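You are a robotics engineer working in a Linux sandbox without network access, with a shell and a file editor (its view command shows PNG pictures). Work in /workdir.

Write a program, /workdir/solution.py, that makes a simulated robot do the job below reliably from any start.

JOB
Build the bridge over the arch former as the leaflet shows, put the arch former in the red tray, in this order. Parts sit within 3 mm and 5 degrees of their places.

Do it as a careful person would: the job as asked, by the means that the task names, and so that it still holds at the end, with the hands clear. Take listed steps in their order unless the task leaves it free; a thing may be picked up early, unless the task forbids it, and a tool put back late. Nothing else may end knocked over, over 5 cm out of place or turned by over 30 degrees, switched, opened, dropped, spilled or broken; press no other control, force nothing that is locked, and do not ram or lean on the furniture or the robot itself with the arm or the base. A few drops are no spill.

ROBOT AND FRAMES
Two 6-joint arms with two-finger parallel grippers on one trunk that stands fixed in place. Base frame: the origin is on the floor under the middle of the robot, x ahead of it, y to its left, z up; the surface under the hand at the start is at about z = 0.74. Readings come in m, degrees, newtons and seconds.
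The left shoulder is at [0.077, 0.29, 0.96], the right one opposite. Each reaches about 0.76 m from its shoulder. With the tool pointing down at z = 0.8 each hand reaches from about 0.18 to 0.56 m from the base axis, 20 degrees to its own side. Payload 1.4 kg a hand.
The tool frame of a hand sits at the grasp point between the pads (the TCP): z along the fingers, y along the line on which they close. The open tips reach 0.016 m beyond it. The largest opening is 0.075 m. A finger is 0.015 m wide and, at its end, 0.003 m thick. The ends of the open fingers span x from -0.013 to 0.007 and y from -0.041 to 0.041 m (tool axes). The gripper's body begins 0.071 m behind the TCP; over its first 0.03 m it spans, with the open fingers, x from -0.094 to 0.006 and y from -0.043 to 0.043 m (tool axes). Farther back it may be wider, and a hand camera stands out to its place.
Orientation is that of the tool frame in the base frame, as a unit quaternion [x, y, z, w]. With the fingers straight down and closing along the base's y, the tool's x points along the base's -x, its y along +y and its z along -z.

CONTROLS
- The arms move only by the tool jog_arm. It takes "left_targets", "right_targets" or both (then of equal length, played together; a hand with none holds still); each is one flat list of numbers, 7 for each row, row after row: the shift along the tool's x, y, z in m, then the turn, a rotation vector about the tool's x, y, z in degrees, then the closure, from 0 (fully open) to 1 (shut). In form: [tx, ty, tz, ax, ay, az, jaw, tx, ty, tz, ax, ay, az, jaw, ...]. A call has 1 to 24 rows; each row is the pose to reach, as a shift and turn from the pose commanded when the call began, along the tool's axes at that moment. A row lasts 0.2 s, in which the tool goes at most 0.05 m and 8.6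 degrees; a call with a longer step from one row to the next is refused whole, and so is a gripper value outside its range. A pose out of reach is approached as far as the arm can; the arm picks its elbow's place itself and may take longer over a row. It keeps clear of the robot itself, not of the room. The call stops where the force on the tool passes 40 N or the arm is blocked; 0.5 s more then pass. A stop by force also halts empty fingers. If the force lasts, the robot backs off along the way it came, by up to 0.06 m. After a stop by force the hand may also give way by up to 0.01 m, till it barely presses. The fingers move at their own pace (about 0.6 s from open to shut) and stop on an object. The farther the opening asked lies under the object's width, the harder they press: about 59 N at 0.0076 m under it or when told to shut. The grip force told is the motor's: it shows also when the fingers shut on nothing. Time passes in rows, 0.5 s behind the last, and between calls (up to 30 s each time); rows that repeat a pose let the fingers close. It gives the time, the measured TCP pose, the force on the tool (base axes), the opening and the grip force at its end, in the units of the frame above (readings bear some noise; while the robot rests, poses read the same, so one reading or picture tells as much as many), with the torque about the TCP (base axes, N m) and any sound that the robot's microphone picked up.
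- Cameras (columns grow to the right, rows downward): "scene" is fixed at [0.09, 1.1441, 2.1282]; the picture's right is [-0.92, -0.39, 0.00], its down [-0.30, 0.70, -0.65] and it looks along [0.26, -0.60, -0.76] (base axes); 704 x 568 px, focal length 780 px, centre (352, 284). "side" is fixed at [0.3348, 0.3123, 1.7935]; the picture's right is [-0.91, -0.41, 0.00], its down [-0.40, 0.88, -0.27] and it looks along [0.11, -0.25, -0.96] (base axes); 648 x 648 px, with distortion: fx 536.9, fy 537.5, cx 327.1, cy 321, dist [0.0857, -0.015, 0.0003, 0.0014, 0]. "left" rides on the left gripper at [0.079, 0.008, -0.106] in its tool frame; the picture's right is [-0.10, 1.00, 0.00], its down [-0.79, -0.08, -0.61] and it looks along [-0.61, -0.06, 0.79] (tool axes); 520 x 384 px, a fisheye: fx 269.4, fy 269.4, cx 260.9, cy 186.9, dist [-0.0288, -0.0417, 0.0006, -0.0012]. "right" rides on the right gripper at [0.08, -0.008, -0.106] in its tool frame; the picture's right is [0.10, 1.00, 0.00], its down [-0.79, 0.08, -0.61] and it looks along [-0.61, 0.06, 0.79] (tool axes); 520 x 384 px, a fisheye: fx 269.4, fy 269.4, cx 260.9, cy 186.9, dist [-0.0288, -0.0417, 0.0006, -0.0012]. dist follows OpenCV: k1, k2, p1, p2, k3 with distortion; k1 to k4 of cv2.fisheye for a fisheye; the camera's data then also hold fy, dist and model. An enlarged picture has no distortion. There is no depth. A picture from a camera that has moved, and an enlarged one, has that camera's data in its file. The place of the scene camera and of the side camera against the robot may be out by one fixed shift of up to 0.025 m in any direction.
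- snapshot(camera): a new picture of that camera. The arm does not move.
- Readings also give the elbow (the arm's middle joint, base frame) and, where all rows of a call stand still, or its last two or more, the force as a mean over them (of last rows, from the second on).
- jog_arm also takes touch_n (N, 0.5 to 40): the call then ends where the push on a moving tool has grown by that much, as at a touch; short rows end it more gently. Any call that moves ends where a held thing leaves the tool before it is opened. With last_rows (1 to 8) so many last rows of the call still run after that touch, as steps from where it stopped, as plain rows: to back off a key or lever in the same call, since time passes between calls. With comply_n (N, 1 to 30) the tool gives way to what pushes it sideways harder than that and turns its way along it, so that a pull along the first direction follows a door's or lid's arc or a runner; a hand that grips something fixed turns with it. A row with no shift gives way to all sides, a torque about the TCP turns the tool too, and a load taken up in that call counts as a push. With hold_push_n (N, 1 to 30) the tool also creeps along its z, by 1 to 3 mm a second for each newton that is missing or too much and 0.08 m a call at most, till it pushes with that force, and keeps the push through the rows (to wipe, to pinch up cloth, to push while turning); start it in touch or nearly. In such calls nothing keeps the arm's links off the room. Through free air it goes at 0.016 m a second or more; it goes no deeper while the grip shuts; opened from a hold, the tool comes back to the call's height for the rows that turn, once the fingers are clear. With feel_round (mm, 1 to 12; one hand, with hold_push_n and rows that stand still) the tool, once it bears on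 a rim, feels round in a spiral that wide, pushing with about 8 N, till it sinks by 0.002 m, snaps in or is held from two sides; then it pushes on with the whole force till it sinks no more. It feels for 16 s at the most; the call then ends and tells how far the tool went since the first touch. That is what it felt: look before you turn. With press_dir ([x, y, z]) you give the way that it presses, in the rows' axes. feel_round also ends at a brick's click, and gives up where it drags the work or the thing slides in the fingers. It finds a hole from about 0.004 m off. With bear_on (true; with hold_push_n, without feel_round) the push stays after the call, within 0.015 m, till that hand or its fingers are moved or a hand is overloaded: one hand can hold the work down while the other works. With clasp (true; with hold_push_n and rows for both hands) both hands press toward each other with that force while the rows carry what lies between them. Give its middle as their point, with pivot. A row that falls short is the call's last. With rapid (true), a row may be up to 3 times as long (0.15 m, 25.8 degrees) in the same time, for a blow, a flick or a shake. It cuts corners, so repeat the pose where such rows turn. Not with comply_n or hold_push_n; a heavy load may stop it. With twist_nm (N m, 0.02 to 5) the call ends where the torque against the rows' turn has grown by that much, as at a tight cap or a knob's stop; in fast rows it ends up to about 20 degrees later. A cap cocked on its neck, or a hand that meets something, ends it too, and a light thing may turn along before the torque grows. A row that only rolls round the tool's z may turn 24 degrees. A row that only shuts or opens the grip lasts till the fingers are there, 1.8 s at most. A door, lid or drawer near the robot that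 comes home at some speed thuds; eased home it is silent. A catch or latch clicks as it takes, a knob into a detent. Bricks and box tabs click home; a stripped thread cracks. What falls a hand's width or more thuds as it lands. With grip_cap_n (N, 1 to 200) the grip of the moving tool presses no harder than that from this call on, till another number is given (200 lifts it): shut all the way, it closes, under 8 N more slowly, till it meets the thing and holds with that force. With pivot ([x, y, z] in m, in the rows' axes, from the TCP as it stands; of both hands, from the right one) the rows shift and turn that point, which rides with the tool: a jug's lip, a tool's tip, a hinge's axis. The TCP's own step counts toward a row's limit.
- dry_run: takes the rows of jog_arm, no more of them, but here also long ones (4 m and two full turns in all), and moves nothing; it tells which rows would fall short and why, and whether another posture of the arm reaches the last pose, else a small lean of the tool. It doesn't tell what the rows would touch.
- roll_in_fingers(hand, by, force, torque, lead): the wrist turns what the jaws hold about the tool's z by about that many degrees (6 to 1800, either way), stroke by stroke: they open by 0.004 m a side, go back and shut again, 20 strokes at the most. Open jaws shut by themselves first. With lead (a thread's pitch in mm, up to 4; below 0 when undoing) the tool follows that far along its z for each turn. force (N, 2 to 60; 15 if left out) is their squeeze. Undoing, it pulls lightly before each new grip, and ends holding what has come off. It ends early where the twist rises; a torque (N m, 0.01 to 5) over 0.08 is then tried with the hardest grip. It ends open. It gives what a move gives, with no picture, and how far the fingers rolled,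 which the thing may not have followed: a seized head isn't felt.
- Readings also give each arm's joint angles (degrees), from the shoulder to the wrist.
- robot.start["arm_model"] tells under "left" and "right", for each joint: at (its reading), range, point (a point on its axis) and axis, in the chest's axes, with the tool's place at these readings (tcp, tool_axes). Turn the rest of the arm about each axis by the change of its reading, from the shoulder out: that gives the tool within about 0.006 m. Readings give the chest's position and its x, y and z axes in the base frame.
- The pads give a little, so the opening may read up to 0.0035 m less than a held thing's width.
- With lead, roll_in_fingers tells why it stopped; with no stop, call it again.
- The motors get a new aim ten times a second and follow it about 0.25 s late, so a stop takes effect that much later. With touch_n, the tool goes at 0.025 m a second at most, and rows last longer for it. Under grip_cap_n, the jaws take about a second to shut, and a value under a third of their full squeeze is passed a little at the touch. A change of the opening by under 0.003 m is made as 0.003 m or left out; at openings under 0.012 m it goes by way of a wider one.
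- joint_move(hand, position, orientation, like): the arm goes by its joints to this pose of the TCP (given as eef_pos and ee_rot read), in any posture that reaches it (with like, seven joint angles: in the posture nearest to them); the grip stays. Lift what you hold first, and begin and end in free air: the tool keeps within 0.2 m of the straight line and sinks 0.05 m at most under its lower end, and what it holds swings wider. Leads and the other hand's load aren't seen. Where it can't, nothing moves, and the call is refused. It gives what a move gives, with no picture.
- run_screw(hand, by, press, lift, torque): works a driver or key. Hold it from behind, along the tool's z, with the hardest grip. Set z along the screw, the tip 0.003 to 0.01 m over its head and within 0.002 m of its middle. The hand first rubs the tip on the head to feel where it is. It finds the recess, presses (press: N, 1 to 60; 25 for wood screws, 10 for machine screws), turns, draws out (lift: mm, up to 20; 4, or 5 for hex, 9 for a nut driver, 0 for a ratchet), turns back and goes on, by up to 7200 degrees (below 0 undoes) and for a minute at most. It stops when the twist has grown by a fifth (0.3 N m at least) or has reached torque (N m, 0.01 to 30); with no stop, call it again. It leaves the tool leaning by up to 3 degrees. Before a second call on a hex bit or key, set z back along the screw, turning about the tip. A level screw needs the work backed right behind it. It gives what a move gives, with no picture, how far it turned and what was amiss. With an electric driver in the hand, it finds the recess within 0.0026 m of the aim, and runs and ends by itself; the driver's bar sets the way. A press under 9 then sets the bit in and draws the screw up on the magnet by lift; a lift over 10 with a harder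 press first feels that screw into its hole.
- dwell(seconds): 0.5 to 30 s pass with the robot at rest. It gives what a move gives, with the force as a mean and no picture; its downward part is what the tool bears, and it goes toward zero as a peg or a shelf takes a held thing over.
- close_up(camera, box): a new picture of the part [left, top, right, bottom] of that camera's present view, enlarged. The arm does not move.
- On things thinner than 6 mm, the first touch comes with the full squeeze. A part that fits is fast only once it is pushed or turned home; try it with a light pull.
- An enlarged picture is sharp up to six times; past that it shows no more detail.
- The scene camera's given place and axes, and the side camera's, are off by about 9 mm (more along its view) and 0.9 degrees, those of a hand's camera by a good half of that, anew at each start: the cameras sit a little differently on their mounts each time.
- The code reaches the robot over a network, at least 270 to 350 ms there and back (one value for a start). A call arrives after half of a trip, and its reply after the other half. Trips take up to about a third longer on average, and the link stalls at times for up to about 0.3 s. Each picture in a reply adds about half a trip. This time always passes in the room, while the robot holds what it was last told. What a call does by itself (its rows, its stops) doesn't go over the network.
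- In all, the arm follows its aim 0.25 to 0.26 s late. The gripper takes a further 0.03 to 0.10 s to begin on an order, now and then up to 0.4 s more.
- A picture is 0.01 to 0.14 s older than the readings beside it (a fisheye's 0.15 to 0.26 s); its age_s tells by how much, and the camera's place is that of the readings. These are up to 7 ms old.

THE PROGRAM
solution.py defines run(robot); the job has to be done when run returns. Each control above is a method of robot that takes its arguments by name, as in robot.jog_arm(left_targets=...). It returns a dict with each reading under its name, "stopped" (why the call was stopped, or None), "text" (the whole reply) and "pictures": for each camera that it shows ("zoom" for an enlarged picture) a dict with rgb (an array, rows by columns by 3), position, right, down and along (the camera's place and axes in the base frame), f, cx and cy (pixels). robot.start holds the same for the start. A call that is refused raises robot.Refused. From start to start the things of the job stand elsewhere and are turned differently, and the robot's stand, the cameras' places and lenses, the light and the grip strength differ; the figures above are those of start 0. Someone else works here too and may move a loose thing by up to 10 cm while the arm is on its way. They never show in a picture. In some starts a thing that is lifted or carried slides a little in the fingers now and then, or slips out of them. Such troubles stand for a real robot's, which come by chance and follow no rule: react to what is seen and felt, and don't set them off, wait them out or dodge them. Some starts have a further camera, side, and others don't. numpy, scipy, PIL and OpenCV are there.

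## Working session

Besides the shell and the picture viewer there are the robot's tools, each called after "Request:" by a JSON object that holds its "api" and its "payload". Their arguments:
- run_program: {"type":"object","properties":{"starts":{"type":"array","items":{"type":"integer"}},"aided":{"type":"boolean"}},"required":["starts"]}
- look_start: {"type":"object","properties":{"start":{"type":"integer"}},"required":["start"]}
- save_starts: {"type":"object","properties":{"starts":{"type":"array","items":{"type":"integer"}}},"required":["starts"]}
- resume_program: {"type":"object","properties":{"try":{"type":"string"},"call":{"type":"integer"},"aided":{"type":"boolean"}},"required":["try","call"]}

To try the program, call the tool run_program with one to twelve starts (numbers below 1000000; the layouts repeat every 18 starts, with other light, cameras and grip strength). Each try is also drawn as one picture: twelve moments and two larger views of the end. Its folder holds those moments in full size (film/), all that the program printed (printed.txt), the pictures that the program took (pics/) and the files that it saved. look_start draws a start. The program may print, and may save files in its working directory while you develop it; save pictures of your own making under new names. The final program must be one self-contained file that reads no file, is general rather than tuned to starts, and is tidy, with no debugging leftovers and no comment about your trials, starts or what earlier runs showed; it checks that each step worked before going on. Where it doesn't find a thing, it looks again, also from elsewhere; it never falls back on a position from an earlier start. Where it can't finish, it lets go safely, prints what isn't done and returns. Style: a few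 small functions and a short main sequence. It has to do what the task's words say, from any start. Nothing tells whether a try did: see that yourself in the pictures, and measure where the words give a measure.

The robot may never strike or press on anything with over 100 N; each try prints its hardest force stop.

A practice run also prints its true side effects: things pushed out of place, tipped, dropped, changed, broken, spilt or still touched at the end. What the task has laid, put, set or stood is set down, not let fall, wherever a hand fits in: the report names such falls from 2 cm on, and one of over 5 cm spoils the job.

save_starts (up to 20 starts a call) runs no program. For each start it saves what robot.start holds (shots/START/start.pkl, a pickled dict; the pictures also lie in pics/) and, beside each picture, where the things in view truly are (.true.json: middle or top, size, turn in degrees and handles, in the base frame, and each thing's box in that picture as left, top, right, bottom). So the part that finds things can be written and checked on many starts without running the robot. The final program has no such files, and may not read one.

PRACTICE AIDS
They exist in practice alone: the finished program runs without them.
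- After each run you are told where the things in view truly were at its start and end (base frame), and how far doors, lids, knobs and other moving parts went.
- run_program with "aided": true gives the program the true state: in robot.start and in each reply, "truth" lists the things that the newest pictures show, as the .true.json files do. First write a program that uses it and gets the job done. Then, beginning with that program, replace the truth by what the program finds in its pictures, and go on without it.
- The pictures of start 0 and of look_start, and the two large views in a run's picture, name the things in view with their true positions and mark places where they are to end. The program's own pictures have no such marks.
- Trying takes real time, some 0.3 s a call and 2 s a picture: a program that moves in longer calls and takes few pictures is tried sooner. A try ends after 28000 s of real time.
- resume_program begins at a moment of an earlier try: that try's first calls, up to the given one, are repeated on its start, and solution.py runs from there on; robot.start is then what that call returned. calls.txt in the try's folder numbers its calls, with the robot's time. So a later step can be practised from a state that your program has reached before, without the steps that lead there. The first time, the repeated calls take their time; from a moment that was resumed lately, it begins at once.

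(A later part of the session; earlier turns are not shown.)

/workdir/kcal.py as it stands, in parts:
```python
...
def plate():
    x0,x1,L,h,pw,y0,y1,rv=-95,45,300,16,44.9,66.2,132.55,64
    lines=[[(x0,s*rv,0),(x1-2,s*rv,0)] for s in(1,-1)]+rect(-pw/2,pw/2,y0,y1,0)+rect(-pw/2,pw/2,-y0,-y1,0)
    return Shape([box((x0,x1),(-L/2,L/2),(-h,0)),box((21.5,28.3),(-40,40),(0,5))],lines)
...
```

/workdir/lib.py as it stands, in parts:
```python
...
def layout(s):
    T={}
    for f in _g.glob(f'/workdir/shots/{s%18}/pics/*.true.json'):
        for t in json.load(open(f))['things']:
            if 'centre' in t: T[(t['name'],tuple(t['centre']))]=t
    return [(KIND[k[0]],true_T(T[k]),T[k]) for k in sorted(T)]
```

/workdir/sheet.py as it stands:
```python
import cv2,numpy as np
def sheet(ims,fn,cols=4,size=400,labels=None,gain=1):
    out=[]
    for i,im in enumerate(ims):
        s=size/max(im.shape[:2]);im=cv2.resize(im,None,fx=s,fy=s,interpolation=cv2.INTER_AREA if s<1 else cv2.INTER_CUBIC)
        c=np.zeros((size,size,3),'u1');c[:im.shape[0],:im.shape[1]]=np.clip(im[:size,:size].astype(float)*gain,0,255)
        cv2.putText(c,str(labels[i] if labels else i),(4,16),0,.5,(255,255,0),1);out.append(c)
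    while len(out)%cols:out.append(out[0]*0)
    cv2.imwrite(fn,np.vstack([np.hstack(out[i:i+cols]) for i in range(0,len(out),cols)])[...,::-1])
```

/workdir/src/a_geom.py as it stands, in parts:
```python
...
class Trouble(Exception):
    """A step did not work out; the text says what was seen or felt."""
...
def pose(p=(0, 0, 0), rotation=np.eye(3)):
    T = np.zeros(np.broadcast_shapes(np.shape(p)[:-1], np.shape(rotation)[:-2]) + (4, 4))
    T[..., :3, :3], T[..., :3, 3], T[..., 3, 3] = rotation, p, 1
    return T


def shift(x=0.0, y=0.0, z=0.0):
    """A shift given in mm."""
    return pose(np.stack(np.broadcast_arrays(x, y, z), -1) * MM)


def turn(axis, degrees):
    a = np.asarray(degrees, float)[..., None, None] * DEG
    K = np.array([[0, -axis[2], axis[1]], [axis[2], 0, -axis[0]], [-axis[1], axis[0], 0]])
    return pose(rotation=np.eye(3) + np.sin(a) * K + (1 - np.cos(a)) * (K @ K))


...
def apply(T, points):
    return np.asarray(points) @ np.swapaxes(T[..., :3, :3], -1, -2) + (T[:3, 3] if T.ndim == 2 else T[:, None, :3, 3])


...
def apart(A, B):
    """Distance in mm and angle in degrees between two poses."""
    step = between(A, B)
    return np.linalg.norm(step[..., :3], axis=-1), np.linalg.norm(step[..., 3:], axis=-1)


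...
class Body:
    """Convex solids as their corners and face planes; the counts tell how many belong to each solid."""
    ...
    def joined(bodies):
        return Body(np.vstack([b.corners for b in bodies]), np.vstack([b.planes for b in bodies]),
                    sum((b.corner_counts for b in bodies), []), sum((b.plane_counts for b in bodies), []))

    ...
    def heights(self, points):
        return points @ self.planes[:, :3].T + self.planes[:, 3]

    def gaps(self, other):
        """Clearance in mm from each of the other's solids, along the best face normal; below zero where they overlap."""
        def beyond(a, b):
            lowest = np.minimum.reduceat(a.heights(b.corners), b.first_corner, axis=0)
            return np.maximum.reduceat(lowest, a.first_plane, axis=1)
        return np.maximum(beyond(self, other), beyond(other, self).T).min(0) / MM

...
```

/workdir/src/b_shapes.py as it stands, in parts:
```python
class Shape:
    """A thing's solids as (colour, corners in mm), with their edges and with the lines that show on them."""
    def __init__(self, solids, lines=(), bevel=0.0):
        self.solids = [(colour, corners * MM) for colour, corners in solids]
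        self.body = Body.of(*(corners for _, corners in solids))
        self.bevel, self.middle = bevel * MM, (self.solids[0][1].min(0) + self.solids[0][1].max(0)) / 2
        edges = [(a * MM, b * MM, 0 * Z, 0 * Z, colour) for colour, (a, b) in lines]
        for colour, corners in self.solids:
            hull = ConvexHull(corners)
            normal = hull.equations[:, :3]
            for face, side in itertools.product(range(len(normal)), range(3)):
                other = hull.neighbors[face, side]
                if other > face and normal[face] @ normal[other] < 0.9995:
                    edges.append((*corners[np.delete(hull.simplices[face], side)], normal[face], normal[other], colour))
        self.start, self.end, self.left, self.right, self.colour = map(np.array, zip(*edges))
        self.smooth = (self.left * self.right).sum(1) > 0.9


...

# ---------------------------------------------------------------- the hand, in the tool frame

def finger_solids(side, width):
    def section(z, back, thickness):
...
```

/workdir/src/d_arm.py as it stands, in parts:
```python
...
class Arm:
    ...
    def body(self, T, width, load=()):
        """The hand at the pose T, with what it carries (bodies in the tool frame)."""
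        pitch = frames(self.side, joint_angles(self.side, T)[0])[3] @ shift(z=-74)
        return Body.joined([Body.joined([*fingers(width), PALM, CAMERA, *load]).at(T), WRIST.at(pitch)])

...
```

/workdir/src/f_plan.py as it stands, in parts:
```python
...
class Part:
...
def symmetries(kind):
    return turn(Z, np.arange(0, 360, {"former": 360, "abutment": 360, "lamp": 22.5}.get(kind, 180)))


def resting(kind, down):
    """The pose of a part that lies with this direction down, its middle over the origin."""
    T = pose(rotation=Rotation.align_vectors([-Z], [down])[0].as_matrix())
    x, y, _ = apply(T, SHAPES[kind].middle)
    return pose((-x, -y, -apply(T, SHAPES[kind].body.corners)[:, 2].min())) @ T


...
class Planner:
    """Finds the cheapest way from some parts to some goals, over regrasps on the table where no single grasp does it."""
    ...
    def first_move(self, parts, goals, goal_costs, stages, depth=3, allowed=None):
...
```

```bash
cd /workdir; cat src/f_plan.py lib.py exp.py
```

```text
# ---------------------------------------------------------------- ways to hold, lay down and fit the parts

class Part:
    def __init__(self, kind, T):
        self.kind, self.shape, self.T, self.site = kind, SHAPES[kind], T, None

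    @property
    def body(self):
        return self.shape.body.at(self.T)

    @property
    def middle(self):
        return apply(self.T, self.shape.middle)


# Pairs of faces to grip: the closing axis, the width, the points for the fingertips, and a cost.
GRIPS = {
    "former": [(Y, 22, [(-42, 0, 11), (-60, 0, 11), (-72, 0, 11)], 1), (X, 40, [(0, 0, 40), (0, 28, 30), (0, -28, 30)], 0)],
    "abutment": [(X, 44, [(0, 3, 19), (0, 12, 24)], 0), (Y, 65.4, [(0, 0, 15)], 5), (Z, 39.2, [(0, 0, 19.6)], 3)],
    "stone": [(X, 44, [(0, 0, 11), (0, 0, 15)], 0), (Z, 26.4, [(0, 0, 13.2), (8, 0, 13.2)], 2), (Y, 31, [(0, 0, 19)], 4)],
    "pier": [(X, 44, [(0, 0, 32), (0, 0, 42)], 0.5), (Y, 25.8, [(0, 0, 30), (0, 0, 42)], 0)],
    "deck": [(X, 50, [(0, y, z) for y in (-90, -60, -30, 30, 60, 90) for z in (4, 7)], 0)],
    "lamp": [(X, 13.6, [(0, 0, 45)], 0), (X, 17.4, [(0, 0, 5)], 3)],
}
# The ways a part can lie, as the direction in its own frame that points down.
RESTS = {
    "former": [-Z, X],
    "abutment": [-Z, X, -X, Y, -Y, (0, -0.45, 0.89), (0, -0.29, 0.96)],
    "stone": [-Z, Z, (0, 0.987, -0.161), X],
    "pier": [-Z, X, Y],
    "deck": [-Z],
    "lamp": [-Z, (1, 0, 0.035)],
    "tray": [-Z],
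    "plate": [-Z],
}
GRIPS["keystone"], RESTS["keystone"] = GRIPS["stone"], RESTS["stone"]
SPARE = 16.0                     # how much wider than a part the fingers open round it


def symmetries(kind):
    return turn(Z, np.arange(0, 360, {"former": 360, "abutment": 360, "lamp": 22.5}.get(kind, 180)))


def resting(kind, down):
    """The pose of a part that lies with this direction down, its middle over the origin."""
    T = pose(rotation=Rotation.align_vectors([-Z], [down])[0].as_matrix())
    x, y, _ = apply(T, SHAPES[kind].middle)
    return pose((-x, -y, -apply(T, SHAPES[kind].body.corners)[:, 2].min())) @ T


@functools.cache
def grasps(kind):
    """Tool poses in a part's frame, with their widths and costs."""
    found = []
    for axis, width, points, cost in GRIPS[kind]:
        onto = turn(Z, 90) if axis is X else turn(X, 90) if axis is Z else np.eye(4)
        for (rank, point), lean, flip in itertools.product(enumerate(points), range(0, 360, 6), (0, 180)):
            G = shift(*point) @ onto @ turn(Y, lean) @ turn(Z, flip) @ DOWN @ shift(2, 0, -16)
            hand = Body.joined(fingers(width + 3) + [PALM, CAMERA]).at(G)
            if hand.gap(SHAPES[kind].body) > 0.9:
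                off_middle = np.linalg.norm(np.cross(axis, shift(*point)[:3, 3] - SHAPES[kind].middle)) / MM
                found.append((G, width, cost + off_middle / 30))
    return tuple(map(np.array, zip(*found)))


def upward(T):
    """The direction in which the open fingers of a hand at T slide off a part."""
    return unit(Z - T[2, 1] * T[:3, 1])


class Move:
    """A part taken up with one grasp (its index among `grasps`) and put down at `goal`."""

    def __init__(self, arm, part, start, index, goal, last):
        self.arm, self.part, self.start, self.goal, self.last = arm, part, start, goal, last
        self.grasp, self.width = grasps(part.kind)[0][index], grasps(part.kind)[1][index]
        self.opening = min(OPEN, self.width + SPARE)
        self.in_the_way = []


class Planner:
    """Finds the cheapest way from some parts to some goals, over regrasps on the table where no single grasp does it."""

    HAND_CORNERS = np.vstack([b.corners for b in fingers(50) + [PALM, CAMERA]])
    REGRASP, CLEARING = 10.0, 25.0

    def __init__(self, arms, fixed, loose):
        self.arms, self.loose = arms, loose
        self.bodies = [fixed] + [part.body for part in loose]
        self.obstacles = Body.joined(self.bodies)
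        self.first_solid = np.cumsum([0] + [len(b.corner_counts) for b in self.bodies[:-1]])

    def reach_costs(self, kind, poses):
        """For each pose of the part, the cost of each arm's grasps as far as reach and the table's top decide it."""
        G, _, base = grasps(kind)
        up = np.einsum("ni,gij->ngj", poses[:, 2], G)
        lowest = np.min([up[..., :3] @ corner for corner in self.HAND_CORNERS], 0) + up[..., 3]
        n, g = np.nonzero((lowest > TABLE_Z + MM) & (up[..., 2] < 0.1) & (abs(up[..., 1]) < 0.4))
        T = poses[n] @ G[g]
        costs = np.full((len(poses), len(self.arms), len(G)), np.inf)
        for a, arm in enumerate(self.arms):
            room = np.minimum(arm.room(T), arm.room(shift(z=20) @ T) + 1)
            awkward = 0.3 * np.clip(9 - room, 0, None) + 2 * (1 + T[:, 2, 2]) + 3 * np.clip(-T[:, 2, 0], 0, None) ** 2
            costs[n, a, g] = np.where(room > 2, base[g] + awkward, np.inf)
        return costs.reshape(len(poses), -1)

    def crowding(self, body, part):
        """The cost of a body being where it is, and the loose parts that would have to go first."""
        gaps = np.minimum.reduceat(body.gaps(self.obstacles), self.first_solid)
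        others = [(gap, other) for gap, other in zip(gaps[1:], self.loose) if other is not part]
        in_the_way = [other for gap, other in others if gap < 3]
        tightest = min([gaps[0] + 3] + [gap for gap, _ in others if gap >= 3])
        return np.inf if gaps[0] < 1 else 0.6 * max(0, 9 - tightest) + self.CLEARING * len(in_the_way), in_the_way

    def first_move(self, parts, goals, goal_costs, stages, depth=3, allowed=None):
        kind = parts[0].kind
        G, widths, _ = grasps(kind)
        starts = [(part, part.T @ S) for part in parts for S in symmetries(kind)]
        poses = np.concatenate([[T for _, T in starts], goals, stages])
        costs = self.reach_costs(kind, poses)
        at_start, at_goal, at_stage = np.split(costs, np.cumsum([len(starts), len(goals)]))
        at_goal += goal_costs[:, None] + (0 if allowed is None else np.tile(np.where(allowed, 0, np.inf), len(self.arms)))
        checked = {}
        for _ in range(3000):
            way = self.cheapest(at_start, at_goal, at_stage, depth)
            if way is None:
                return None
            part, start = starts[way[0][0]]
            fresh = [key for key in way if key not in checked]
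            for node, k in fresh:
                arm, g = self.arms[k // len(G)], k % len(G)
                hand = arm.body(poses[node] @ G[g], np.array([widths[g], min(OPEN, widths[g] + SPARE)]))
                extra, checked[node, k] = self.crowding(hand, part)
                costs[node, k] += extra
            if not fresh:
                (_, k), (node, _) = way[:2]
                move = Move(self.arms[k // len(G)], part, start, k % len(G), poses[node], len(way) == 2)
                move.in_the_way = [other for key in way for other in checked[key]]
                move.hands = [self.arms[k // len(G)].body(poses[node] @ G[k % len(G)], OPEN) for node, k in way]
                return move

    def cheapest(self, at_start, at_goal, at_stage, depth):
        """The (pose, grasp) pairs at which the part is taken up and put down on the cheapest way."""
        holding, lying = [at_goal.min(0)], []
        for _ in range(depth if len(at_stage) else 0):
            if (at_start + holding[-1]).min() < self.REGRASP * len(holding):
                break
            lying.append(self.REGRASP + (at_stage + holding[-1]).min(1))
            holding.append((at_stage + lying[-1][:, None]).min(0))
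        totals = np.array([at_start + h for h in holding])
        if not np.isfinite(totals.min()):
            return None
        regrasps, start, k = np.unravel_index(totals.argmin(), totals.shape)
        way = [(start, k)]
        for level in reversed(range(regrasps)):
            stage = (at_stage[:, k] + lying[level]).argmin()
            node = len(at_start) + len(at_goal) + stage
            way.append((node, k))
            k = (at_stage[stage] + holding[level]).argmin()
            way.append((node, k))
        return way + [(len(at_start) + at_goal[:, k].argmin(), k)]
# dev: loads the src modules into this namespace
import glob as _g
for _f in sorted(_g.glob('/workdir/src/[a-z]_*.py')): exec(compile(open(_f).read(),_f,'exec'))
import pickle,time,json,os,sys
from sheet import sheet
np.set_printoptions(precision=2,suppress=True,linewidth=200)
def draw(v,items,blockers=(),gain=1.3):
    im=np.clip(v.image*gain,0,255).astype('u1')
    for sh,T in items:
        for p in edge_points(sh,T,v,list(blockers),6)[0]:cv2.circle(im,(int(round(p[0]*8)),int(round(p[1]*8))),7,(0,255,255),-1,cv2.LINE_AA,3)
    return im
KIND={'abutment block':'abutment','arch stone':'stone','keystone':'keystone','bridge pier':'pier','road deck':'deck','model lamp post':'lamp','arch former':'former','red tray':'tray'}
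def true_T(t):
    k=KIND[t['name']];c=np.array(t['centre'])
    if k=='former': return pose([c[0],c[1],c[2]-.0305])@turn(Z,t['yaw']+90)@shift(32)
    return pose([c[0],c[1],t['foot_top_z'][0]])@turn(Z,t['yaw']-(0 if k=='tray' else 90))
def layout(s):
    T={}
    for f in _g.glob(f'/workdir/shots/{s%18}/pics/*.true.json'):
        for t in json.load(open(f))['things']:
            if 'centre' in t: T[(t['name'],tuple(t['centre']))]=t
    return [(KIND[k[0]],true_T(T[k]),T[k]) for k in sorted(T)]
from lib import *
PLATES={0:(580,50),1:(530,50),9:(480,0),5:(630,0),6:(630,50),11:(580,-50)}
START=int(os.getcwd().split('start')[-1]) if 'start' in os.getcwd() else 0
ims=[]
def hand_body(arm,T,width):
    q=arm.joints(T)[0];F=frames(arm.side,q)
    return Body.joined([b.at(T) for b in fingers(width)+[PALM,CAMERA]]+[WRIST.at(F[3]@shift(z=-74))])
TABLE=Body.of(box((0,1200),(-900,900),(640,740)))
def goto(arm,T,**k):
    r=arm.follow([arm.joints(T)[0]],**k)
    if r:print('STOP',r)
def setup(robot,names=('left','right'),n=5):
    arms={h:Arm(robot,h) for h in('left','right')}
    P=shift(*PLATES[START%18],756)
    park=lambda a:goto(a,shift(300,430*a.side,1000)@DOWN)
    for a in arms.values():park(a)
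    for h in names:
        a=arms[h]
        for w in(75,45):
            a.grip(w);sh=finger_outline(a.width)
            v=a.look(apply(a.tool,box((-40,6),(-45,45),(-25,16))*MM));v.T=a.mount
            f=Fit(sh,np.eye(4),v,(np.sqrt(a.covariance[15,15])+.3,.5));a.learn_mount(f);print('finger',round(f.score,2),a.errors[15:])
        a.grip(75)
        for i,(dx,dy,z,lean,yaw,roll) in enumerate([(-130,0,180,15,0,0),(-110,30,160,25,-40,0),(-70,-20,150,20,-60,30),(-110,0,150,40,-20,-15),(-80,60,160,20,70,10)][:n]):
            for back in range(0,200,10):
                T=P@shift(dx-back,dy*a.side,z)@turn(X,-a.side*roll)@turn(Y,-lean)@turn(Z,-a.side*yaw)@DOWN
                if a.joints(T)[1]>8:break
            goto(a,T);a.grip(75)
            v=a.look(apply(P,box((-95,45),(-150,150),[0])*MM))
            f=Fit(SHAPES['plate'],P,v,(20,4) if i==0 else (6,1.5),a.blockers());print('plate',round(f.score,2),f.count,between(P,f.T))
            if f.score>.5:a.learn_landmark(P,f)
        print(a.errors);park(a)
    return arms,P
def see(a,kind,T,spread,extra=(),keep=True):
    sh=SHAPES[kind];v=a.look(apply(T,sh.body.corners),25);bl=a.blockers()+list(extra)
    f=Fit(sh,T,v,spread,bl)
    if keep:ims.append(draw(v,[(sh,f.T)],bl))
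    return f
def grasp(anchor,t,mu,flip,adv=0,lat=0):
    return shift(*anchor)@turn(X,t)@turn(Z,90*flip)@DOWN@turn(X,mu)@shift(lat,0,-16+adv)
def save(): 
    for i in range(0,len(ims),20):sheet(ims[i:i+20],f'sheet{i//20}.png',5,380)
_play=Arm.play
class Spy:
    def __init__(s,robot):s.r=robot;s.start=robot.start;s.last=None;s.Refused=robot.Refused
    def __getattr__(s,n):
        def f(**k):
            s.last=getattr(s.r,n)(**k);return s.last
        return f
def play(self,poses,openings,**o):
    for i in range(0,len(poses),24):
        r=_play(self,poses[i:i+24],np.broadcast_to(openings,len(poses))[i:i+24],**o)
        d=between(self.aim,self.read)
        if np.linalg.norm(d[:3])>2 or np.linalg.norm(d[3:])>1:
            print('LAG',d,len(poses),joint_angles(self.side,self.aim),[l for l in self.robot.last['text'].split('\n') if not l.startswith(('left_','right_','chest'))])
        if r:return r
Arm.play=play
import builtins
_log=open('log.txt','w') if 'runs' in os.getcwd() else sys.stdout
def print(*a,**k): builtins.print(*a,**k,file=_log,flush=True)
```

```bash
cd /workdir; cat lay.py; python3 lay.py | head -150; cat solution.py; cat q3.py
```

```text
import json,glob
for s in range(18):
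    T={}
    for f in glob.glob(f'shots/{s}/pics/*.true.json'):
        for t in json.load(open(f))['things']:
            if 'centre' in t: T[(t['name'],tuple(t['centre']))]=t
    out=[]
    for k in sorted(T):
        t=T[k]
        out.append(f"{t['name'].split()[-1][:4] if 'key' not in t['name'] else 'key'}({t['centre'][0]*1000:.0f},{t['centre'][1]*1000:.0f},{t['yaw']:.0f}{','+str(t['tilt']) if t['tilt'] else ''})")
    print(s,len(T),' '.join(out))
    if s in(0,5,11): print({k[0]:(T[k]['size'],T[k]['foot_top_z']) for k in T})
    print('   ',[ (T[k]['foot_top_z'],T[k].get('handles')) for k in T if 'former' in k[0]],set(tuple(T[k]['size']) for k in T if 'stone' in k[0]))
0 15 bloc(388,-180,25) bloc(430,-383,-35) form(525,12,170) ston(332,369,-120) ston(371,506,-178) ston(386,244,-57) ston(429,312,-131) ston(525,444,131) ston(618,242,16) pier(437,-256,-99) pier(597,-127,142) key(531,320,-64) post(518,-144,-129) tray(590,-285,-90) deck(377,26,96)
{'abutment block': ([0.065, 0.044, 0.048], [0.74, 0.788]), 'arch stone': ([0.031, 0.044, 0.026], [0.74, 0.766]), 'keystone': ([0.031, 0.044, 0.026], [0.74, 0.766]), 'bridge pier': ([0.026, 0.044, 0.064], [0.74, 0.804]), 'road deck': ([0.28, 0.05, 0.019], [0.74, 0.759]), 'model lamp post': ([0.018, 0.018, 0.061], [0.74, 0.801]), 'arch former': ([0.131, 0.105, 0.061], [0.756, 0.817]), 'red tray': ([0.19, 0.16, 0.025], [0.74, 0.765])}
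    [([0.756, 0.817], [[0.529, 0.039, 0.771]])] {(0.031, 0.044, 0.026)}
1 15 bloc(307,-306,24) bloc(347,-221,-14) form(533,114,-10) ston(334,392,-173) ston(341,238,-147) ston(379,325,21) ston(387,-24,-62) ston(388,77,10) ston(608,218,175) pier(396,-142,23) pier(460,-125,9) key(536,415,86) post(417,-263,70) tray(540,-285,-90) deck(316,33,-91)
    [([0.756, 0.817], [[0.528, 0.087, 0.771]])] {(0.031, 0.044, 0.026)}
2 15 bloc(300,-305,152) bloc(355,-404,169) form(428,-116,-113) ston(279,135,176) ston(319,48,-82) ston(329,216,72) ston(410,72,2) ston(608,65,80) ston(629,-141,4) pier(276,-523,144) pier(373,-556,94) key(485,80,4) post(302,-637,-170) tray(540,-535,-90) deck(376,-218,-76)
    [([0.756, 0.817], [[0.403, -0.105, 0.771]])] {(0.031, 0.044, 0.026)}
3 15 bloc(326,-321,137) bloc(355,-222,-150) form(579,176,-163,12) ston(319,341,178) ston(327,410,-176) ston(350,226,-120) ston(395,394,-20) ston(414,470,-153) ston(449,331,1) pier(435,-426,-141) pier(604,-38,50) key(581,351,-142) post(480,-111,53) tray(540,-285,-90) deck(367,24,101)
    [([0.74, 0.833], [[0.568, 0.203, 0.773]])] {(0.031, 0.044, 0.026)}
4 15 bloc(309,-369,76) bloc(363,-128,-114) form(560,-86,89) ston(263,302,-28) ston(285,516,-150) ston(329,342,-24) ston(401,413,125) ston(452,279,-67) ston(479,404,-36) pier(396,-240,46) pier(468,-132,-5) key(387,325,7) post(339,-271,105) tray(540,-285,-90) deck(343,89,-94)
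    [([0.756, 0.817], [[0.588, -0.086, 0.771]])] {(0.031, 0.044, 0.026)}
5 15 bloc(422,-468,63) bloc(471,-243,75) form(675,-164,-168,16) ston(400,419,-8) ston(462,16,-3) ston(472,179,16) ston(492,253,-128) ston(533,367,-164) ston(616,326,81) pier(452,-382,-173) pier(494,-165,-155) key(632,261,64) post(456,-89,35) tray(640,-335,-90) deck(394,-9,-86)
{'abutment block': ([0.065, 0.044, 0.048], [0.74, 0.788]), 'arch stone': ([0.031, 0.044, 0.026], [0.74, 0.766]), 'keystone': ([0.031, 0.044, 0.026], [0.74, 0.766]), 'bridge pier': ([0.026, 0.044, 0.064], [0.74, 0.804]), 'road deck': ([0.28, 0.05, 0.019], [0.74, 0.759]), 'model lamp post': ([0.018, 0.018, 0.061], [0.74, 0.801]), 'arch former': ([0.131, 0.105, 0.061], [0.74, 0.827]), 'red tray': ([0.19, 0.16, 0.025], [0.74, 0.765])}
    [([0.74, 0.827], [[0.669, -0.134, 0.776]])] {(0.031, 0.044, 0.026)}
6 15 bloc(370,-190,85) bloc(471,-200,140) form(616,145,-13) ston(390,219,-32) ston(421,291,106) ston(445,526,87) ston(446,382,6) ston(521,450,93) ston(641,311,-11) pier(485,-97,22) pier(699,-36,95) key(572,279,-105) post(430,-345,14) tray(640,-285,-90) deck(472,90,-85)
    [([0.756, 0.817], [[0.61, 0.118, 0.771]])] {(0.031, 0.044, 0.026)}
7 15 bloc(419,-240,-28) bloc(442,-428,-101) form(689,-116,88,12) ston(395,506,45) ston(398,254,-20) ston(472,78,-134) ston(476,281,-178) ston(501,500,-61) ston(560,332,8) pier(366,-320,-164) pier(476,-57,58) key(486,354,121) post(357,-132,30) tray(599,-341,10) deck(396,59,-88)
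    [([0.74, 0.828], [[0.717, -0.114, 0.768]])] {(0.031, 0.044, 0.026)}
8 15 bloc(366,-333,21) bloc(444,-207,97) form(564,-153,-152) ston(364,195,178) ston(366,269,-92) ston(419,465,176) ston(478,220,-176) ston(543,372,-40) ston(578,180,129) pier(364,-466,-116) pier(450,-389,-79) key(675,43,36) post(364,-231,-93) tray(590,-385,-90) deck(375,-59,-89)
    [([0.756, 0.817], [[0.551, -0.129, 0.771]])] {(0.031, 0.044, 0.026)}
9 15 bloc(233,-340,91) bloc(303,-242,-97) form(530,99,41) ston(242,194,124) ston(309,143,-103) ston(336,262,43) ston(367,349,-161) ston(434,467,76) ston(533,435,-112) pier(320,-446,53) pier(364,-321,-45) key(525,272,0) post(331,-375,-164) tray(490,-335,-90) deck(291,-43,-66)
    [([0.756, 0.817], [[0.549, 0.078, 0.771]])] {(0.031, 0.044, 0.026)}
10 15 bloc(296,-382,113) bloc(307,-256,-8) form(596,110,-74,14) ston(294,216,-8) ston(313,439,175) ston(395,307,-134) ston(442,224,-96) ston(481,377,-151) ston(550,328,134) pier(404,-193,135) pier(640,-172,-14) key(449,499,101) post(373,-439,52) tray(540,-335,-90) deck(365,16,-108)
    [([0.74, 0.825], [[0.567, 0.102, 0.775]])] {(0.031, 0.044, 0.026)}
11 15 bloc(373,-353,7) bloc(447,-255,81) form(589,24,-15) ston(396,342,172) ston(454,91,166) ston(492,264,73) ston(532,198,-46) ston(551,394,90) ston(686,212,18) pier(321,-155,-175) pier(348,-276,-17) key(440,-95,-37) post(346,-453,-32) tray(590,-385,-90) deck(375,-50,-90)
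{'abutment block': ([0.065, 0.044, 0.048], [0.74, 0.788]), 'arch stone': ([0.031, 0.044, 0.026], [0.74, 0.766]), 'keystone': ([0.031, 0.044, 0.026], [0.74, 0.766]), 'bridge pier': ([0.026, 0.044, 0.064], [0.74, 0.804]), 'road deck': ([0.28, 0.05, 0.019], [0.74, 0.759]), 'model lamp post': ([0.018, 0.018, 0.061], [0.74, 0.801]), 'arch former': ([0.131, 0.105, 0.061], [0.756, 0.817]), 'red tray': ([0.19, 0.16, 0.025], [0.74, 0.765])}
    [([0.756, 0.817], [[0.581, -0.003, 0.771]])] {(0.031, 0.044, 0.026)}
12 15 bloc(314,-297,72) bloc(320,-486,118) form(567,-109,-164) ston(371,127,154) ston(378,-27,-30) ston(401,238,-146) ston(408,317,-130) ston(574,226,136) ston(620,328,163) pier(282,-188,-32) pier(408,-139,63) key(295,363,37) post(404,-193,110) tray(502,-374,120) deck(298,13,-89)
    [([0.756, 0.817], [[0.559, -0.082, 0.771]])] {(0.031, 0.044, 0.026)}
13 15 bloc(359,-332,64) bloc(483,-525,16) form(418,-138,-112,10) ston(361,217,73) ston(396,108,128) ston(515,275,172) ston(607,283,128) ston(622,172,87) ston(667,113,-31) pier(447,-349,-170) pier(585,-242,103) key(379,300,129) post(475,-286,-130) tray(590,-385,-90) deck(347,-82,-90)
    [([0.74, 0.829], [[0.392, -0.126, 0.772]])] {(0.031, 0.044, 0.026)}
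14 15 bloc(362,-516,-103) bloc(431,-379,-124) form(517,25,-178) ston(443,279,6) ston(467,399,161) ston(479,147,-147) ston(534,256,-106) ston(607,139,17) ston(625,220,-64) pier(366,-298,63) pier(461,-252,154) key(329,155,-106) post(532,-222,126) tray(590,-385,-90) deck(365,-99,-94)
    [([0.756, 0.817], [[0.516, 0.052, 0.771]])] {(0.031, 0.044, 0.026)}
15 15 bloc(392,-176,125) bloc(403,-367,-129) form(538,-21,129) ston(428,367,20) ston(454,159,-74) ston(459,476,-126) ston(511,304,18) ston(540,509,-61) ston(691,355,139) pier(337,-281,61) pier(466,-179,-1) key(363,261,-123) post(321,-341,-32) tray(590,-285,-90) deck(351,50,102)
    [([0.756, 0.817], [[0.559, -0.004, 0.771]])] {(0.031, 0.044, 0.026)}
16 15 bloc(381,-176,47) bloc(465,-92,-161) form(513,6,-180) ston(306,373,103) ston(362,294,36) ston(532,319,140) ston(591,405,-39) ston(599,249,-69) ston(658,110,126) pier(290,-161,-22) pier(415,-270,-32) key(427,339,-176) post(342,-295,145) tray(540,-235,-90) deck(325,86,-64)
    [([0.756, 0.817], [[0.513, 0.033, 0.771]])] {(0.031, 0.044, 0.026)}
17 15 bloc(318,-450,-124) bloc(394,-312,-119) form(502,63,-116) ston(314,237,-97) ston(371,11,-178) ston(380,155,118) ston(445,348,-101) ston(493,439,6) ston(602,211,169) pier(339,-184,157) pier(393,-381,-92) key(596,304,114) post(577,-178,51) tray(540,-335,-90) deck(309,13,-89)
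    [([0.756, 0.817], [[0.478, 0.076, 0.771]])] {(0.031, 0.044, 0.026)}
import sys;sys.path.insert(0,'/workdir')
from exp import *
def run(robot):
    robot=Spy(robot)
    var=START//18
    h='left' if var<2 else 'right'
    arms,P=setup(robot,[h]);a=arms[h]
    L=layout(START);kind='stone' if var<2 else 'abutment'
    parts=[[k,T] for k,T,_ in L]
    tests={0:[(0,0,200,11),(0,15,200,13),(0,15,15,13),(0,22,200,15),(0,22,15,15),(0,15,6,13)],
           1:[(30,15,200,15),(-35,15,200,15),(30,15,15,15),(-35,15,15,15),(30,22,30,16),(-40,22,30,16)],
           2:[(0,0,200,22),(0,15,200,30),(0,15,15,30),(0,22,200,28),(0,22,15,28)],
           3:[(25,15,200,32),(-35,15,200,30),(25,15,15,32),(-35,15,15,30),(25,0,200,28)]}[var]
    for t,mu,cap,z in tests:
        best=None
        for p in parts:
            if p[0]!=kind:continue
            others=Body.joined([TABLE,SHAPES['plate'].body.at(P)]+[SHAPES[o[0]].body.at(o[1]) for o in parts if o is not p])
            for flip in(1,-1):
              for sm in(1,-1):
                G=grasp((0,0,z),-t*flip,mu*sm,flip,0,2)
                T=p[1]@G;room=min(a.joints(T)[1],a.joints(shift(z=50)@T)[1]);gap=hand_body(a,T,60).gap(others)
                s=min(room/3,gap)
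                if best is None or s>best[0]:best=(s,p,G)
        s,p,G=best;print('== test',t,mu,cap,'score',round(s,1),'cam dir',(p[1]@G)[:3,0])
        if s<.5:continue
        goto(a,shift(z=130)@p[1]@G if a.joints(shift(z=130)@p[1]@G)[1]>0 else shift(-40,0,130)@p[1]@G);a.move(shift(z=50)@p[1]@G);a.grip(60)
        f=see(a,kind,p[1],(6,6,3,1,1,4),keep=False);print('seen',round(f.score,2),between(p[1],f.T));T=f.T
        if f.score<.5:continue
        a.move(shift(z=12)@T@G,6);a.move(T@G,3)
        f=see(a,kind,T,(2,1));H0=inv(a.tool)@f.T;print('before',round(f.score,2),between(inv(G),H0))
        a.grip(0,grip_cap_n=cap,touching=True);print('width',a.width)
        f=see(a,kind,a.tool@H0,(3,6),keep=False);H=inv(a.tool)@f.T;print('closed',round(f.score,2),between(H0,H))
        a.move(shift(z=25)@a.tool,6)
        for w in(0,25):
            if w:a.take(robot.dwell(seconds=w))
            f=see(a,kind,a.tool@H,(3,6),keep=w==25);H=inv(a.tool)@f.T;print('held',w,round(f.score,2),between(H0,H),round(a.width,2))
        a.move(shift(z=1.5+(1000*(T[2,3]-apply(T@inv(H0)@H,SHAPES[kind].body.corners)[:,2].min())))@T@inv(H0),4);a.grip(60,grip_cap_n=200)
        a.move(shift(z=50)@a.tool,8)
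        f=see(a,kind,T,(4,4,2,1,1,4),keep=False);print('left at',round(f.score,2),between(T,f.T));p[1]=shift(z=740-f.T[2,3]*1000)@f.T
        U=shift(z=80)@a.tool;goto(a,U if a.joints(U)[1]>0 else shift(-40)@U)
    save()
from exp import *
def sites():
    S={}
    for s in(1,-1):
        S['ab%+d'%s]=('abutment',shift(0,99.3*s,-6)@turn(Z,90-90*s),(0,0,24))
        for i,a in enumerate((54,36,18)):S['s%d%+d'%(i+1,s)]=('stone',shift(z=-12.6)@turn(X,-a*s)@shift(z=73.1),(0,0,12))
    S['key']=('keystone',shift(z=60.5),(0,0,12))
    for y in(0,50,100):S['deck%d'%y]=('deck',shift(z=88.8),(0,y,5))
    return S
class A:
    def __init__(s,side):s.side=side
    def joints(s,T):return joint_angles(s.side,T)
S=sites()
for px,py in[(530,0),(530,100),(580,0),(580,50),(630,0),(630,50)]:
    P=shift(px,py,756);print('plate',px,py)
    obs=[TABLE,SHAPES['plate'].body.at(P),SHAPES['former'].body.at(P)]
    for n in['ab+1','ab-1','s1+1','s1-1','s2+1','s2-1','s3+1','s3-1','key','deck0','deck50','deck100']:
        k,T,an=S[n];O=Body.joined(obs);res={}
        for side in(1,-1):
          for flip in(1,-1):
            for t in range(-50,51,5):
                G=grasp((0,an[1]*side,an[2]),t,0,flip,0,2)
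                if Body.joined([b.at(shift(z=740)@G) for b in fingers(56)+[PALM,CAMERA]]).gap(TABLE)<1:continue
                for al in range(0,30,1):
                    W=P@T;W=moved(W,[0,0,22*np.sin(al*DEG),0,-al,0])@G
                    if joint_angles(side,W)[1]>3:
                        if hand_body(A(side),W,52).gap(O)>1:
                            key=(side,'up' if W[2,0]>0 else 'dn')
                            res.setdefault(key,[]).append((al,t))
                        break
        print('  ',n,' '.join(f"{'L' if k[0]>0 else 'R'}{k[1]}:{min(v)[0]}@t={[b for a,b in v if a==min(v)[0]][::3]}" for k,v in res.items()))
        if k!='deck':obs.append(SHAPES[k].body.at(P@T))
```

View /workdir/start0/pics/000_scene.png

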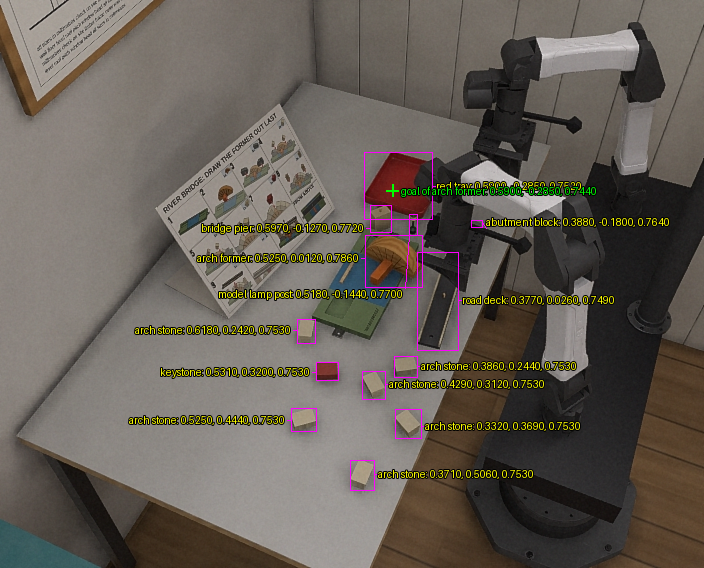

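View /workdir/start0/pics/000_side.png

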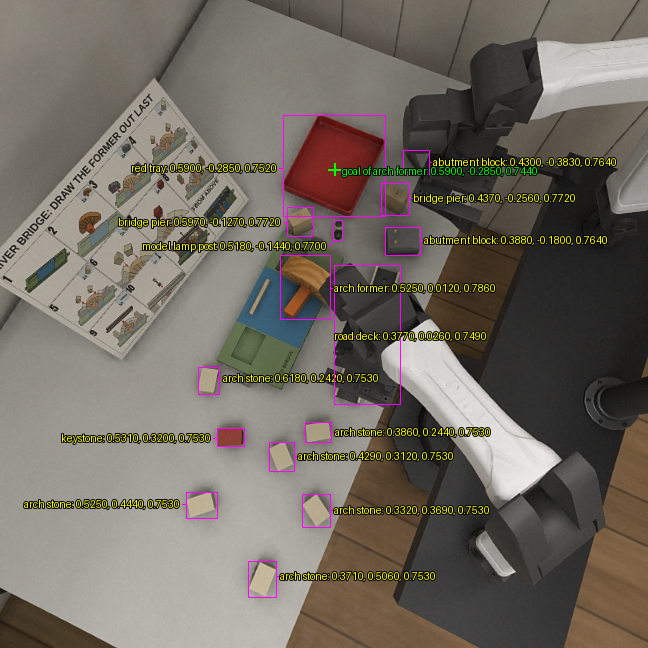

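```bash
cd /workdir; cat > src/g_cell.py <<'EOF'


# ---------------------------------------------------------------- the table and what is known to stand on it

class Cell:
    def __init__(self, robot):
        self.arms = [Arm(robot, name) for name in ("left", "right")]
        self.plate, self.parts = None, []

    def of_kind(self, kind):
        return [part for part in self.parts if part.kind == kind]

    def loose(self):
        return [part for part in self.parts if part.site is None and part.kind != "tray"]

    def fixed(self):
        """The table, the leaflet behind the plate, the tray and the bridge as far as it stands."""
        bodies = [TABLE]
        if self.plate:
            bodies += [self.plate.body, LEAFLET.at(self.plate.T)]
        return Body.joined(bodies + [part.body for part in self.parts if part not in self.loose()])

    def bodies(self, without=None):
        return [part.body for part in [self.plate] + self.parts if part and part is not without]

    def bridge(self):
        """The plate with all that is built on it, as one shape."""
        built = [part for part in self.parts if part.site is not None]
        solids = [(colour, apply(inv(self.plate.T) @ part.T, corners) / MM)
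                  for part in [self.plate] + built for colour, corners in part.shape.solids]
        return Shape(solids, self.plate.shape.lines)

    def free_spots(self, part, avoid=(), count=14):
        """Roomy places on the table, well spread, for laying the part down."""
        x0, y0, _ = self.plate.T[:3, 3] / MM
        radius = np.linalg.norm(part.shape.body.corners - part.shape.middle, axis=1).max() / MM
        grid = np.array([(x, y, TABLE_Z / MM) for x in np.arange(max(x0 - 255 + min(radius, 60) / 2, 270), 560, 15)
                         for y in np.arange(y0 - 400, y0 + 401, 20)])
        things = Body.joined(self.bodies(without=part) + list(avoid))
        column = (grid[:, None] + np.outer([5, 25, 50], Z)).reshape(-1, 3) * MM
        room = np.maximum.reduceat(things.heights(column), things.first_plane, axis=1).min(1).reshape(-1, 3).min(1) / MM - radius
        merit, spots = np.minimum(room, 45) - abs(grid[:, 1] - y0) / 25 - abs(grid[:, 0] - 400) / 25, []
        merit[room < 8] = -np.inf
        while len(spots) < count and np.isfinite(merit.max()):
            spots.append(grid[merit.argmax()])
            merit[np.linalg.norm(grid - spots[-1], axis=1) < 55] = -np.inf
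        return np.reshape(spots, (-1, 3)) * MM

    def stages(self, part, avoid=(), rests=1):
        """Poses in which the part may be laid down on the table."""
        turns = np.concatenate([turn(Z, np.arange(0, 360, 20)) @ resting(part.kind, down) for down in RESTS[part.kind][:rests]])
        return (pose(self.free_spots(part, avoid))[:, None] @ turns).reshape(-1, 4, 4)
EOF
python3 - <<'EOF'
import re
p='/workdir/src/b_shapes.py';s=open(p).read()
s=s.replace("        self.solids = [(colour, corners * MM) for colour, corners in solids]\n","        self.solids, self.lines = [(colour, corners * MM) for colour, corners in solids], lines\n")
s=s.replace('''

# ---------------------------------------------------------------- the hand''','''TABLE = Body.of(box((100, 1300), (-1000, 1000), (640, TABLE_Z / MM)))
LEAFLET = Body.of(box((180, 400), (-230, 230), (-16, 300)))


# ---------------------------------------------------------------- the hand''')
open(p,'w').write(s)
EOF
cat > src/h_job.py <<'EOF'


# ---------------------------------------------------------------- the bridge, in the leaflet's order

SITES = [("former", np.eye(4)),
         *(("abutment", shift(0, 99.3 * s, -6) @ turn(Z, 90 - 90 * s)) for s in (1, -1)),
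         *(("stone", shift(z=-12.6) @ turn(X, angle * s) @ shift(z=73.1)) for angle in (54, 36, 18) for s in (1, -1)),
         ("keystone", shift(z=60.5)),
         *(("pier", shift(0, 117 * s, 33.2)) for s in (1, -1)),
         ("deck", shift(z=88.8)),
         ("lamp", shift(z=96.8))]
TILTS = {"abutment": range(3, 16, 2), "stone": range(0, 21, 2), "keystone": range(0, 27, 2), "deck": range(0, 21, 2)}


def goals_for(kind, T):
    """Poses for setting a part down at T, and their costs: far from the robot it may have to go in near edge first."""
    tilts = np.array(TILTS.get(kind, [0]))
    edge = pose(T[:3, 3] - 22 * MM * X)
    goals = (edge @ turn(Y, -tilts) @ inv(edge) @ T)[:, None] @ symmetries(kind)
    return goals.reshape(-1, 4, 4), np.repeat(0.6 * tilts, len(symmetries(kind)))


def plan(cell, parts, goals, costs):
    """The next move on the way to the goals; it takes another part aside where that one is in the way."""
    planner = Planner(cell.arms, cell.fixed(), cell.loose())
    for rests in (1, 4):
        move = planner.first_move(parts, goals, costs, cell.stages(parts[0], rests=rests))
        if move:
            break
    else:
        raise Trouble(f"no grasp takes the {parts[0].kind} there")
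    for other in move.in_the_way:
        stages = cell.stages(other, move.hands + [move.part.shape.body.at(move.goal), other.body])
        aside = len(stages) and planner.first_move([other], stages, apart(stages, other.T)[0] / 100, stages[:0])
        if aside and not aside.in_the_way:
            aside.last = False
            return aside
    if move.in_the_way:
        raise Trouble(f"the {move.in_the_way[0].kind} is in the way")
    return move
EOF
cat > v0.py <<'EOF'
from lib import *
class VArm(Arm):
    def __init__(s,name):
        s.name=name;s.side=1 if name=='left' else -1;s.errors=np.zeros(21)
PL={0:(585,50),1:(535,50),2:(535,-200),3:(535,50),4:(535,50),5:(635,0),6:(635,50),7:(635,0),8:(585,-50),9:(485,0),10:(535,0),11:(585,-50),12:(535,-50),13:(585,-50),14:(585,-50),15:(585,50),16:(535,100),17:(535,0)}
def vcell(s):
    c=Cell.__new__(Cell);c.arms=[VArm('left'),VArm('right')];c.plate=Part('plate',shift(*PL[s],756));c.parts=[Part(k,T) for k,T,_ in layout(s)]
    return c
def desc(m):
    T=m.goal@m.grasp;S=m.start@m.grasp
    return f"{m.arm.name[0].upper()}{m.part.kind[:4]}w{m.width:.0f}"+('' if m.last else f"->({m.goal[0,3]*1000:.0f},{m.goal[1,3]*1000:.0f})")
if __name__=='__main__':
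  for s in map(int,sys.argv[1:]):
    c=vcell(s);out=[];t0=time.time();n=0
    for kind,site in SITES:
        for it in range(8):
            goals,costs=goals_for(kind,c.plate.T@site)
            try:m=plan(c,[p for p in c.loose() if p.kind==kind],goals,costs)
            except Trouble as e:
                out.append(f'!!{kind}:{e}');p=[p for p in c.loose() if p.kind==kind][0];p.T=c.plate.T@site;p.site=site;break
            n+=1;m.part.T=m.goal;d=desc(m)
            if m.last:
                tilt=np.degrees(np.arcsin(abs(m.goal[2,0]))) if kind!='lamp' else 0
                T=m.goal@m.grasp
                out.append(d+(f't{tilt:.0f}' if tilt>.5 else '')+('u' if T[2,0]>0 else 'd')+f'{np.degrees(np.arccos(-T[2,2])):.0f}');m.part.T=c.plate.T@site;m.part.site=site;break
            out.append(d)
        else: out.append('LOOP')
    print(s,PL[s],n,f'{time.time()-t0:.0f}s',' '.join(out),flush=True)
EOF
export OMP_NUM_THREADS=1 OPENBLAS_NUM_THREADS=1; (timeout 550 python3 v0.py 0 2 5 9 > /tmp/a.txt 2>&1 &  timeout 550 python3 v0.py 1 6 7 11 > /tmp/b.txt 2>&1; wait); cat /tmp/a.txt /tmp/b.txt
```

```text
Traceback (most recent call last):
  File "/workdir/v0.py", line 18, in <module>
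    try:m=plan(c,[p for p in c.loose() if p.kind==kind],goals,costs)
          ~~~~^^^^^^^^^^^^^^^^^^^^^^^^^^^^^^^^^^^^^^^^^^^^^^^^^^^^^^
  File "/workdir/src/h_job.py", line 27, in plan
    move = planner.first_move(parts, goals, costs, cell.stages(parts[0], rests=rests))
  File "/workdir/src/f_plan.py", line 135, in first_move
    extra, checked[node, k] = self.crowding(hand, part)
                              ~~~~~~~~~~~~~^^^^^^^^^^^^
  File "/workdir/src/f_plan.py", line 111, in crowding
    gaps = np.minimum.reduceat(body.gaps(self.obstacles), self.first_solid)
IndexError: index 18 out-of-bounds in minimum.reduceat [0, 18)
Traceback (most recent call last):
  File "/workdir/v0.py", line 18, in <module>
    try:m=plan(c,[p for p in c.loose() if p.kind==kind],goals,costs)
          ~~~~^^^^^^^^^^^^^^^^^^^^^^^^^^^^^^^^^^^^^^^^^^^^^^^^^^^^^^
  File "/workdir/src/h_job.py", line 27, in plan
    move = planner.first_move(parts, goals, costs, cell.stages(parts[0], rests=rests))
  File "/workdir/src/f_plan.py", line 135, in first_move
    extra, checked[node, k] = self.crowding(hand, part)
                              ~~~~~~~~~~~~~^^^^^^^^^^^^
  File "/workdir/src/f_plan.py", line 111, in crowding
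    gaps = np.minimum.reduceat(body.gaps(self.obstacles), self.first_solid)
IndexError: index 18 out-of-bounds in minimum.reduceat [0, 18)
```

```bash
cd /workdir; sed -i 's/beyond(other, self).T).min(0) \/ MM/beyond(other, self).T).min(1) \/ MM/' src/a_geom.py
export OMP_NUM_THREADS=1 OPENBLAS_NUM_THREADS=1; (timeout 550 python3 v0.py 0 2 5 9 > /tmp/a.txt 2>&1 &  timeout 550 python3 v0.py 1 6 7 11 > /tmp/b.txt 2>&1; wait); cat /tmp/a.txt /tmp/b.txt
```

```text
0 (585, 50) 18 4s Lformw22d24 Rabutw44->(352,-190) Labutw44t3d24 Rabutw44t5u13 Lstonw44->(435,130) Rstonw44t2u30 Lstonw44u36 Lstonw44->(450,50) Rstonw44t4d48 Lstonw44t2u24 Lstonw44t8u20 Lstonw44t4d36 Lkeysw44t14d23 Rpierw26->(394,-210) Lpierw26d30 Rpierw26d30 Ldeckw50t8u14 Llampw14d36
2 (535, -200) 14 3s Rformw40d0 Rabutw44t3u7 Rabutw44t3d3 Rstonw44d18 Lstonw44d54 Rstonw44u18 Rstonw44d6 Lstonw31->(355,0) Rstonw44d6 !!stone:no grasp takes the stone there Rkeysw44d24 Rpierw26d18 Rpierw26d6 Rdeckw50d0 Rlampw14d12
5 (635, 0) 16 9s !!former:no grasp takes the former there Rabutw44->(477,100) Labutw44t13u22 Rabutw44t15d15 Rstonw44t14u38 Lstonw44t14u38 Lstonw44->(485,0) Rstonw44t16u29 Lstonw44t16u29 Lstonw44->(470,160) Rstonw44t16d50 Lstonw31->(395,220) Lstonw44t20d36 !!keystone:no grasp takes the keystone there Lpierw26d36 Rpierw26d36 Rdeckw50t16u34 Llampw14d48
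9 (485, 0) 14 2s Lformw40d12 Labutw44t3d42 Rabutw44t3d3 Rstonw44u36 Lstonw44u36 Lstonw44t10d16 Lstonw44d6 Lstonw44d24 Lstonw44d18 Lkeysw44t2d12 Rpierw26d36 Rpierw26d0 Rdeckw50d12 Rlampw14d18
1 (535, 50) 15 3s Lformw40d24 Labutw44->(497,310) Labutw44t3d3 Rabutw44t3u12 Rstonw44u30 Lstonw44u36 Rstonw44d42 Lstonw44d12 Lstonw44u12 Lstonw44d0 Lkeysw44d24 Lpierw26d18 Rpierw26d18 Ldeckw50u12 Rlampw14u42
6 (635, 50) 14 4s !!former:no grasp takes the former there Labutw44t11d32 Rabutw44t13u38 Lstonw44->(395,-90) Rstonw44t16u39 Lstonw44t14u38 Lstonw44->(395,-30) Rstonw44t16d50 Lstonw44t14u28 Lstonw44t20u27 Lstonw44t14d44 Lkeysw44t22d32 Lpierw26d30 !!pier:no grasp takes the pier there Ldeckw50t16u34 Rlampw14d54
7 (635, 0) 15 8s !!former:no grasp takes the former there Rabutw44->(447,-180) Labutw44t13d32 Rabutw44t13u22 Rstonw44t14u38 Lstonw44t14u38 Lstonw44->(485,20) Rstonw44t16u29 Lstonw44t16u29 Lstonw44->(485,20) Rstonw44t20d36 Lstonw44t20d36 !!keystone:no grasp takes the keystone there Lpierw26d36 Rpierw26d36 Ldeckw50t18u35 Llampw14d48
11 (585, -50) 16 3s Rformw22d42 Rabutw44t15d33 Rabutw44t3u7 Rstonw44u30 Lstonw44u42 Lstonw44->(345,170) Rstonw44t4u18 Lstonw44t2u36 Lstonw44->(345,170) Rstonw44t4d36 Lstonw44t18d56 Rkeysw44t16d20 Lpierw26d30 Rpierw26d18 Rdeckw50t4u30 Rlampw14d36
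```

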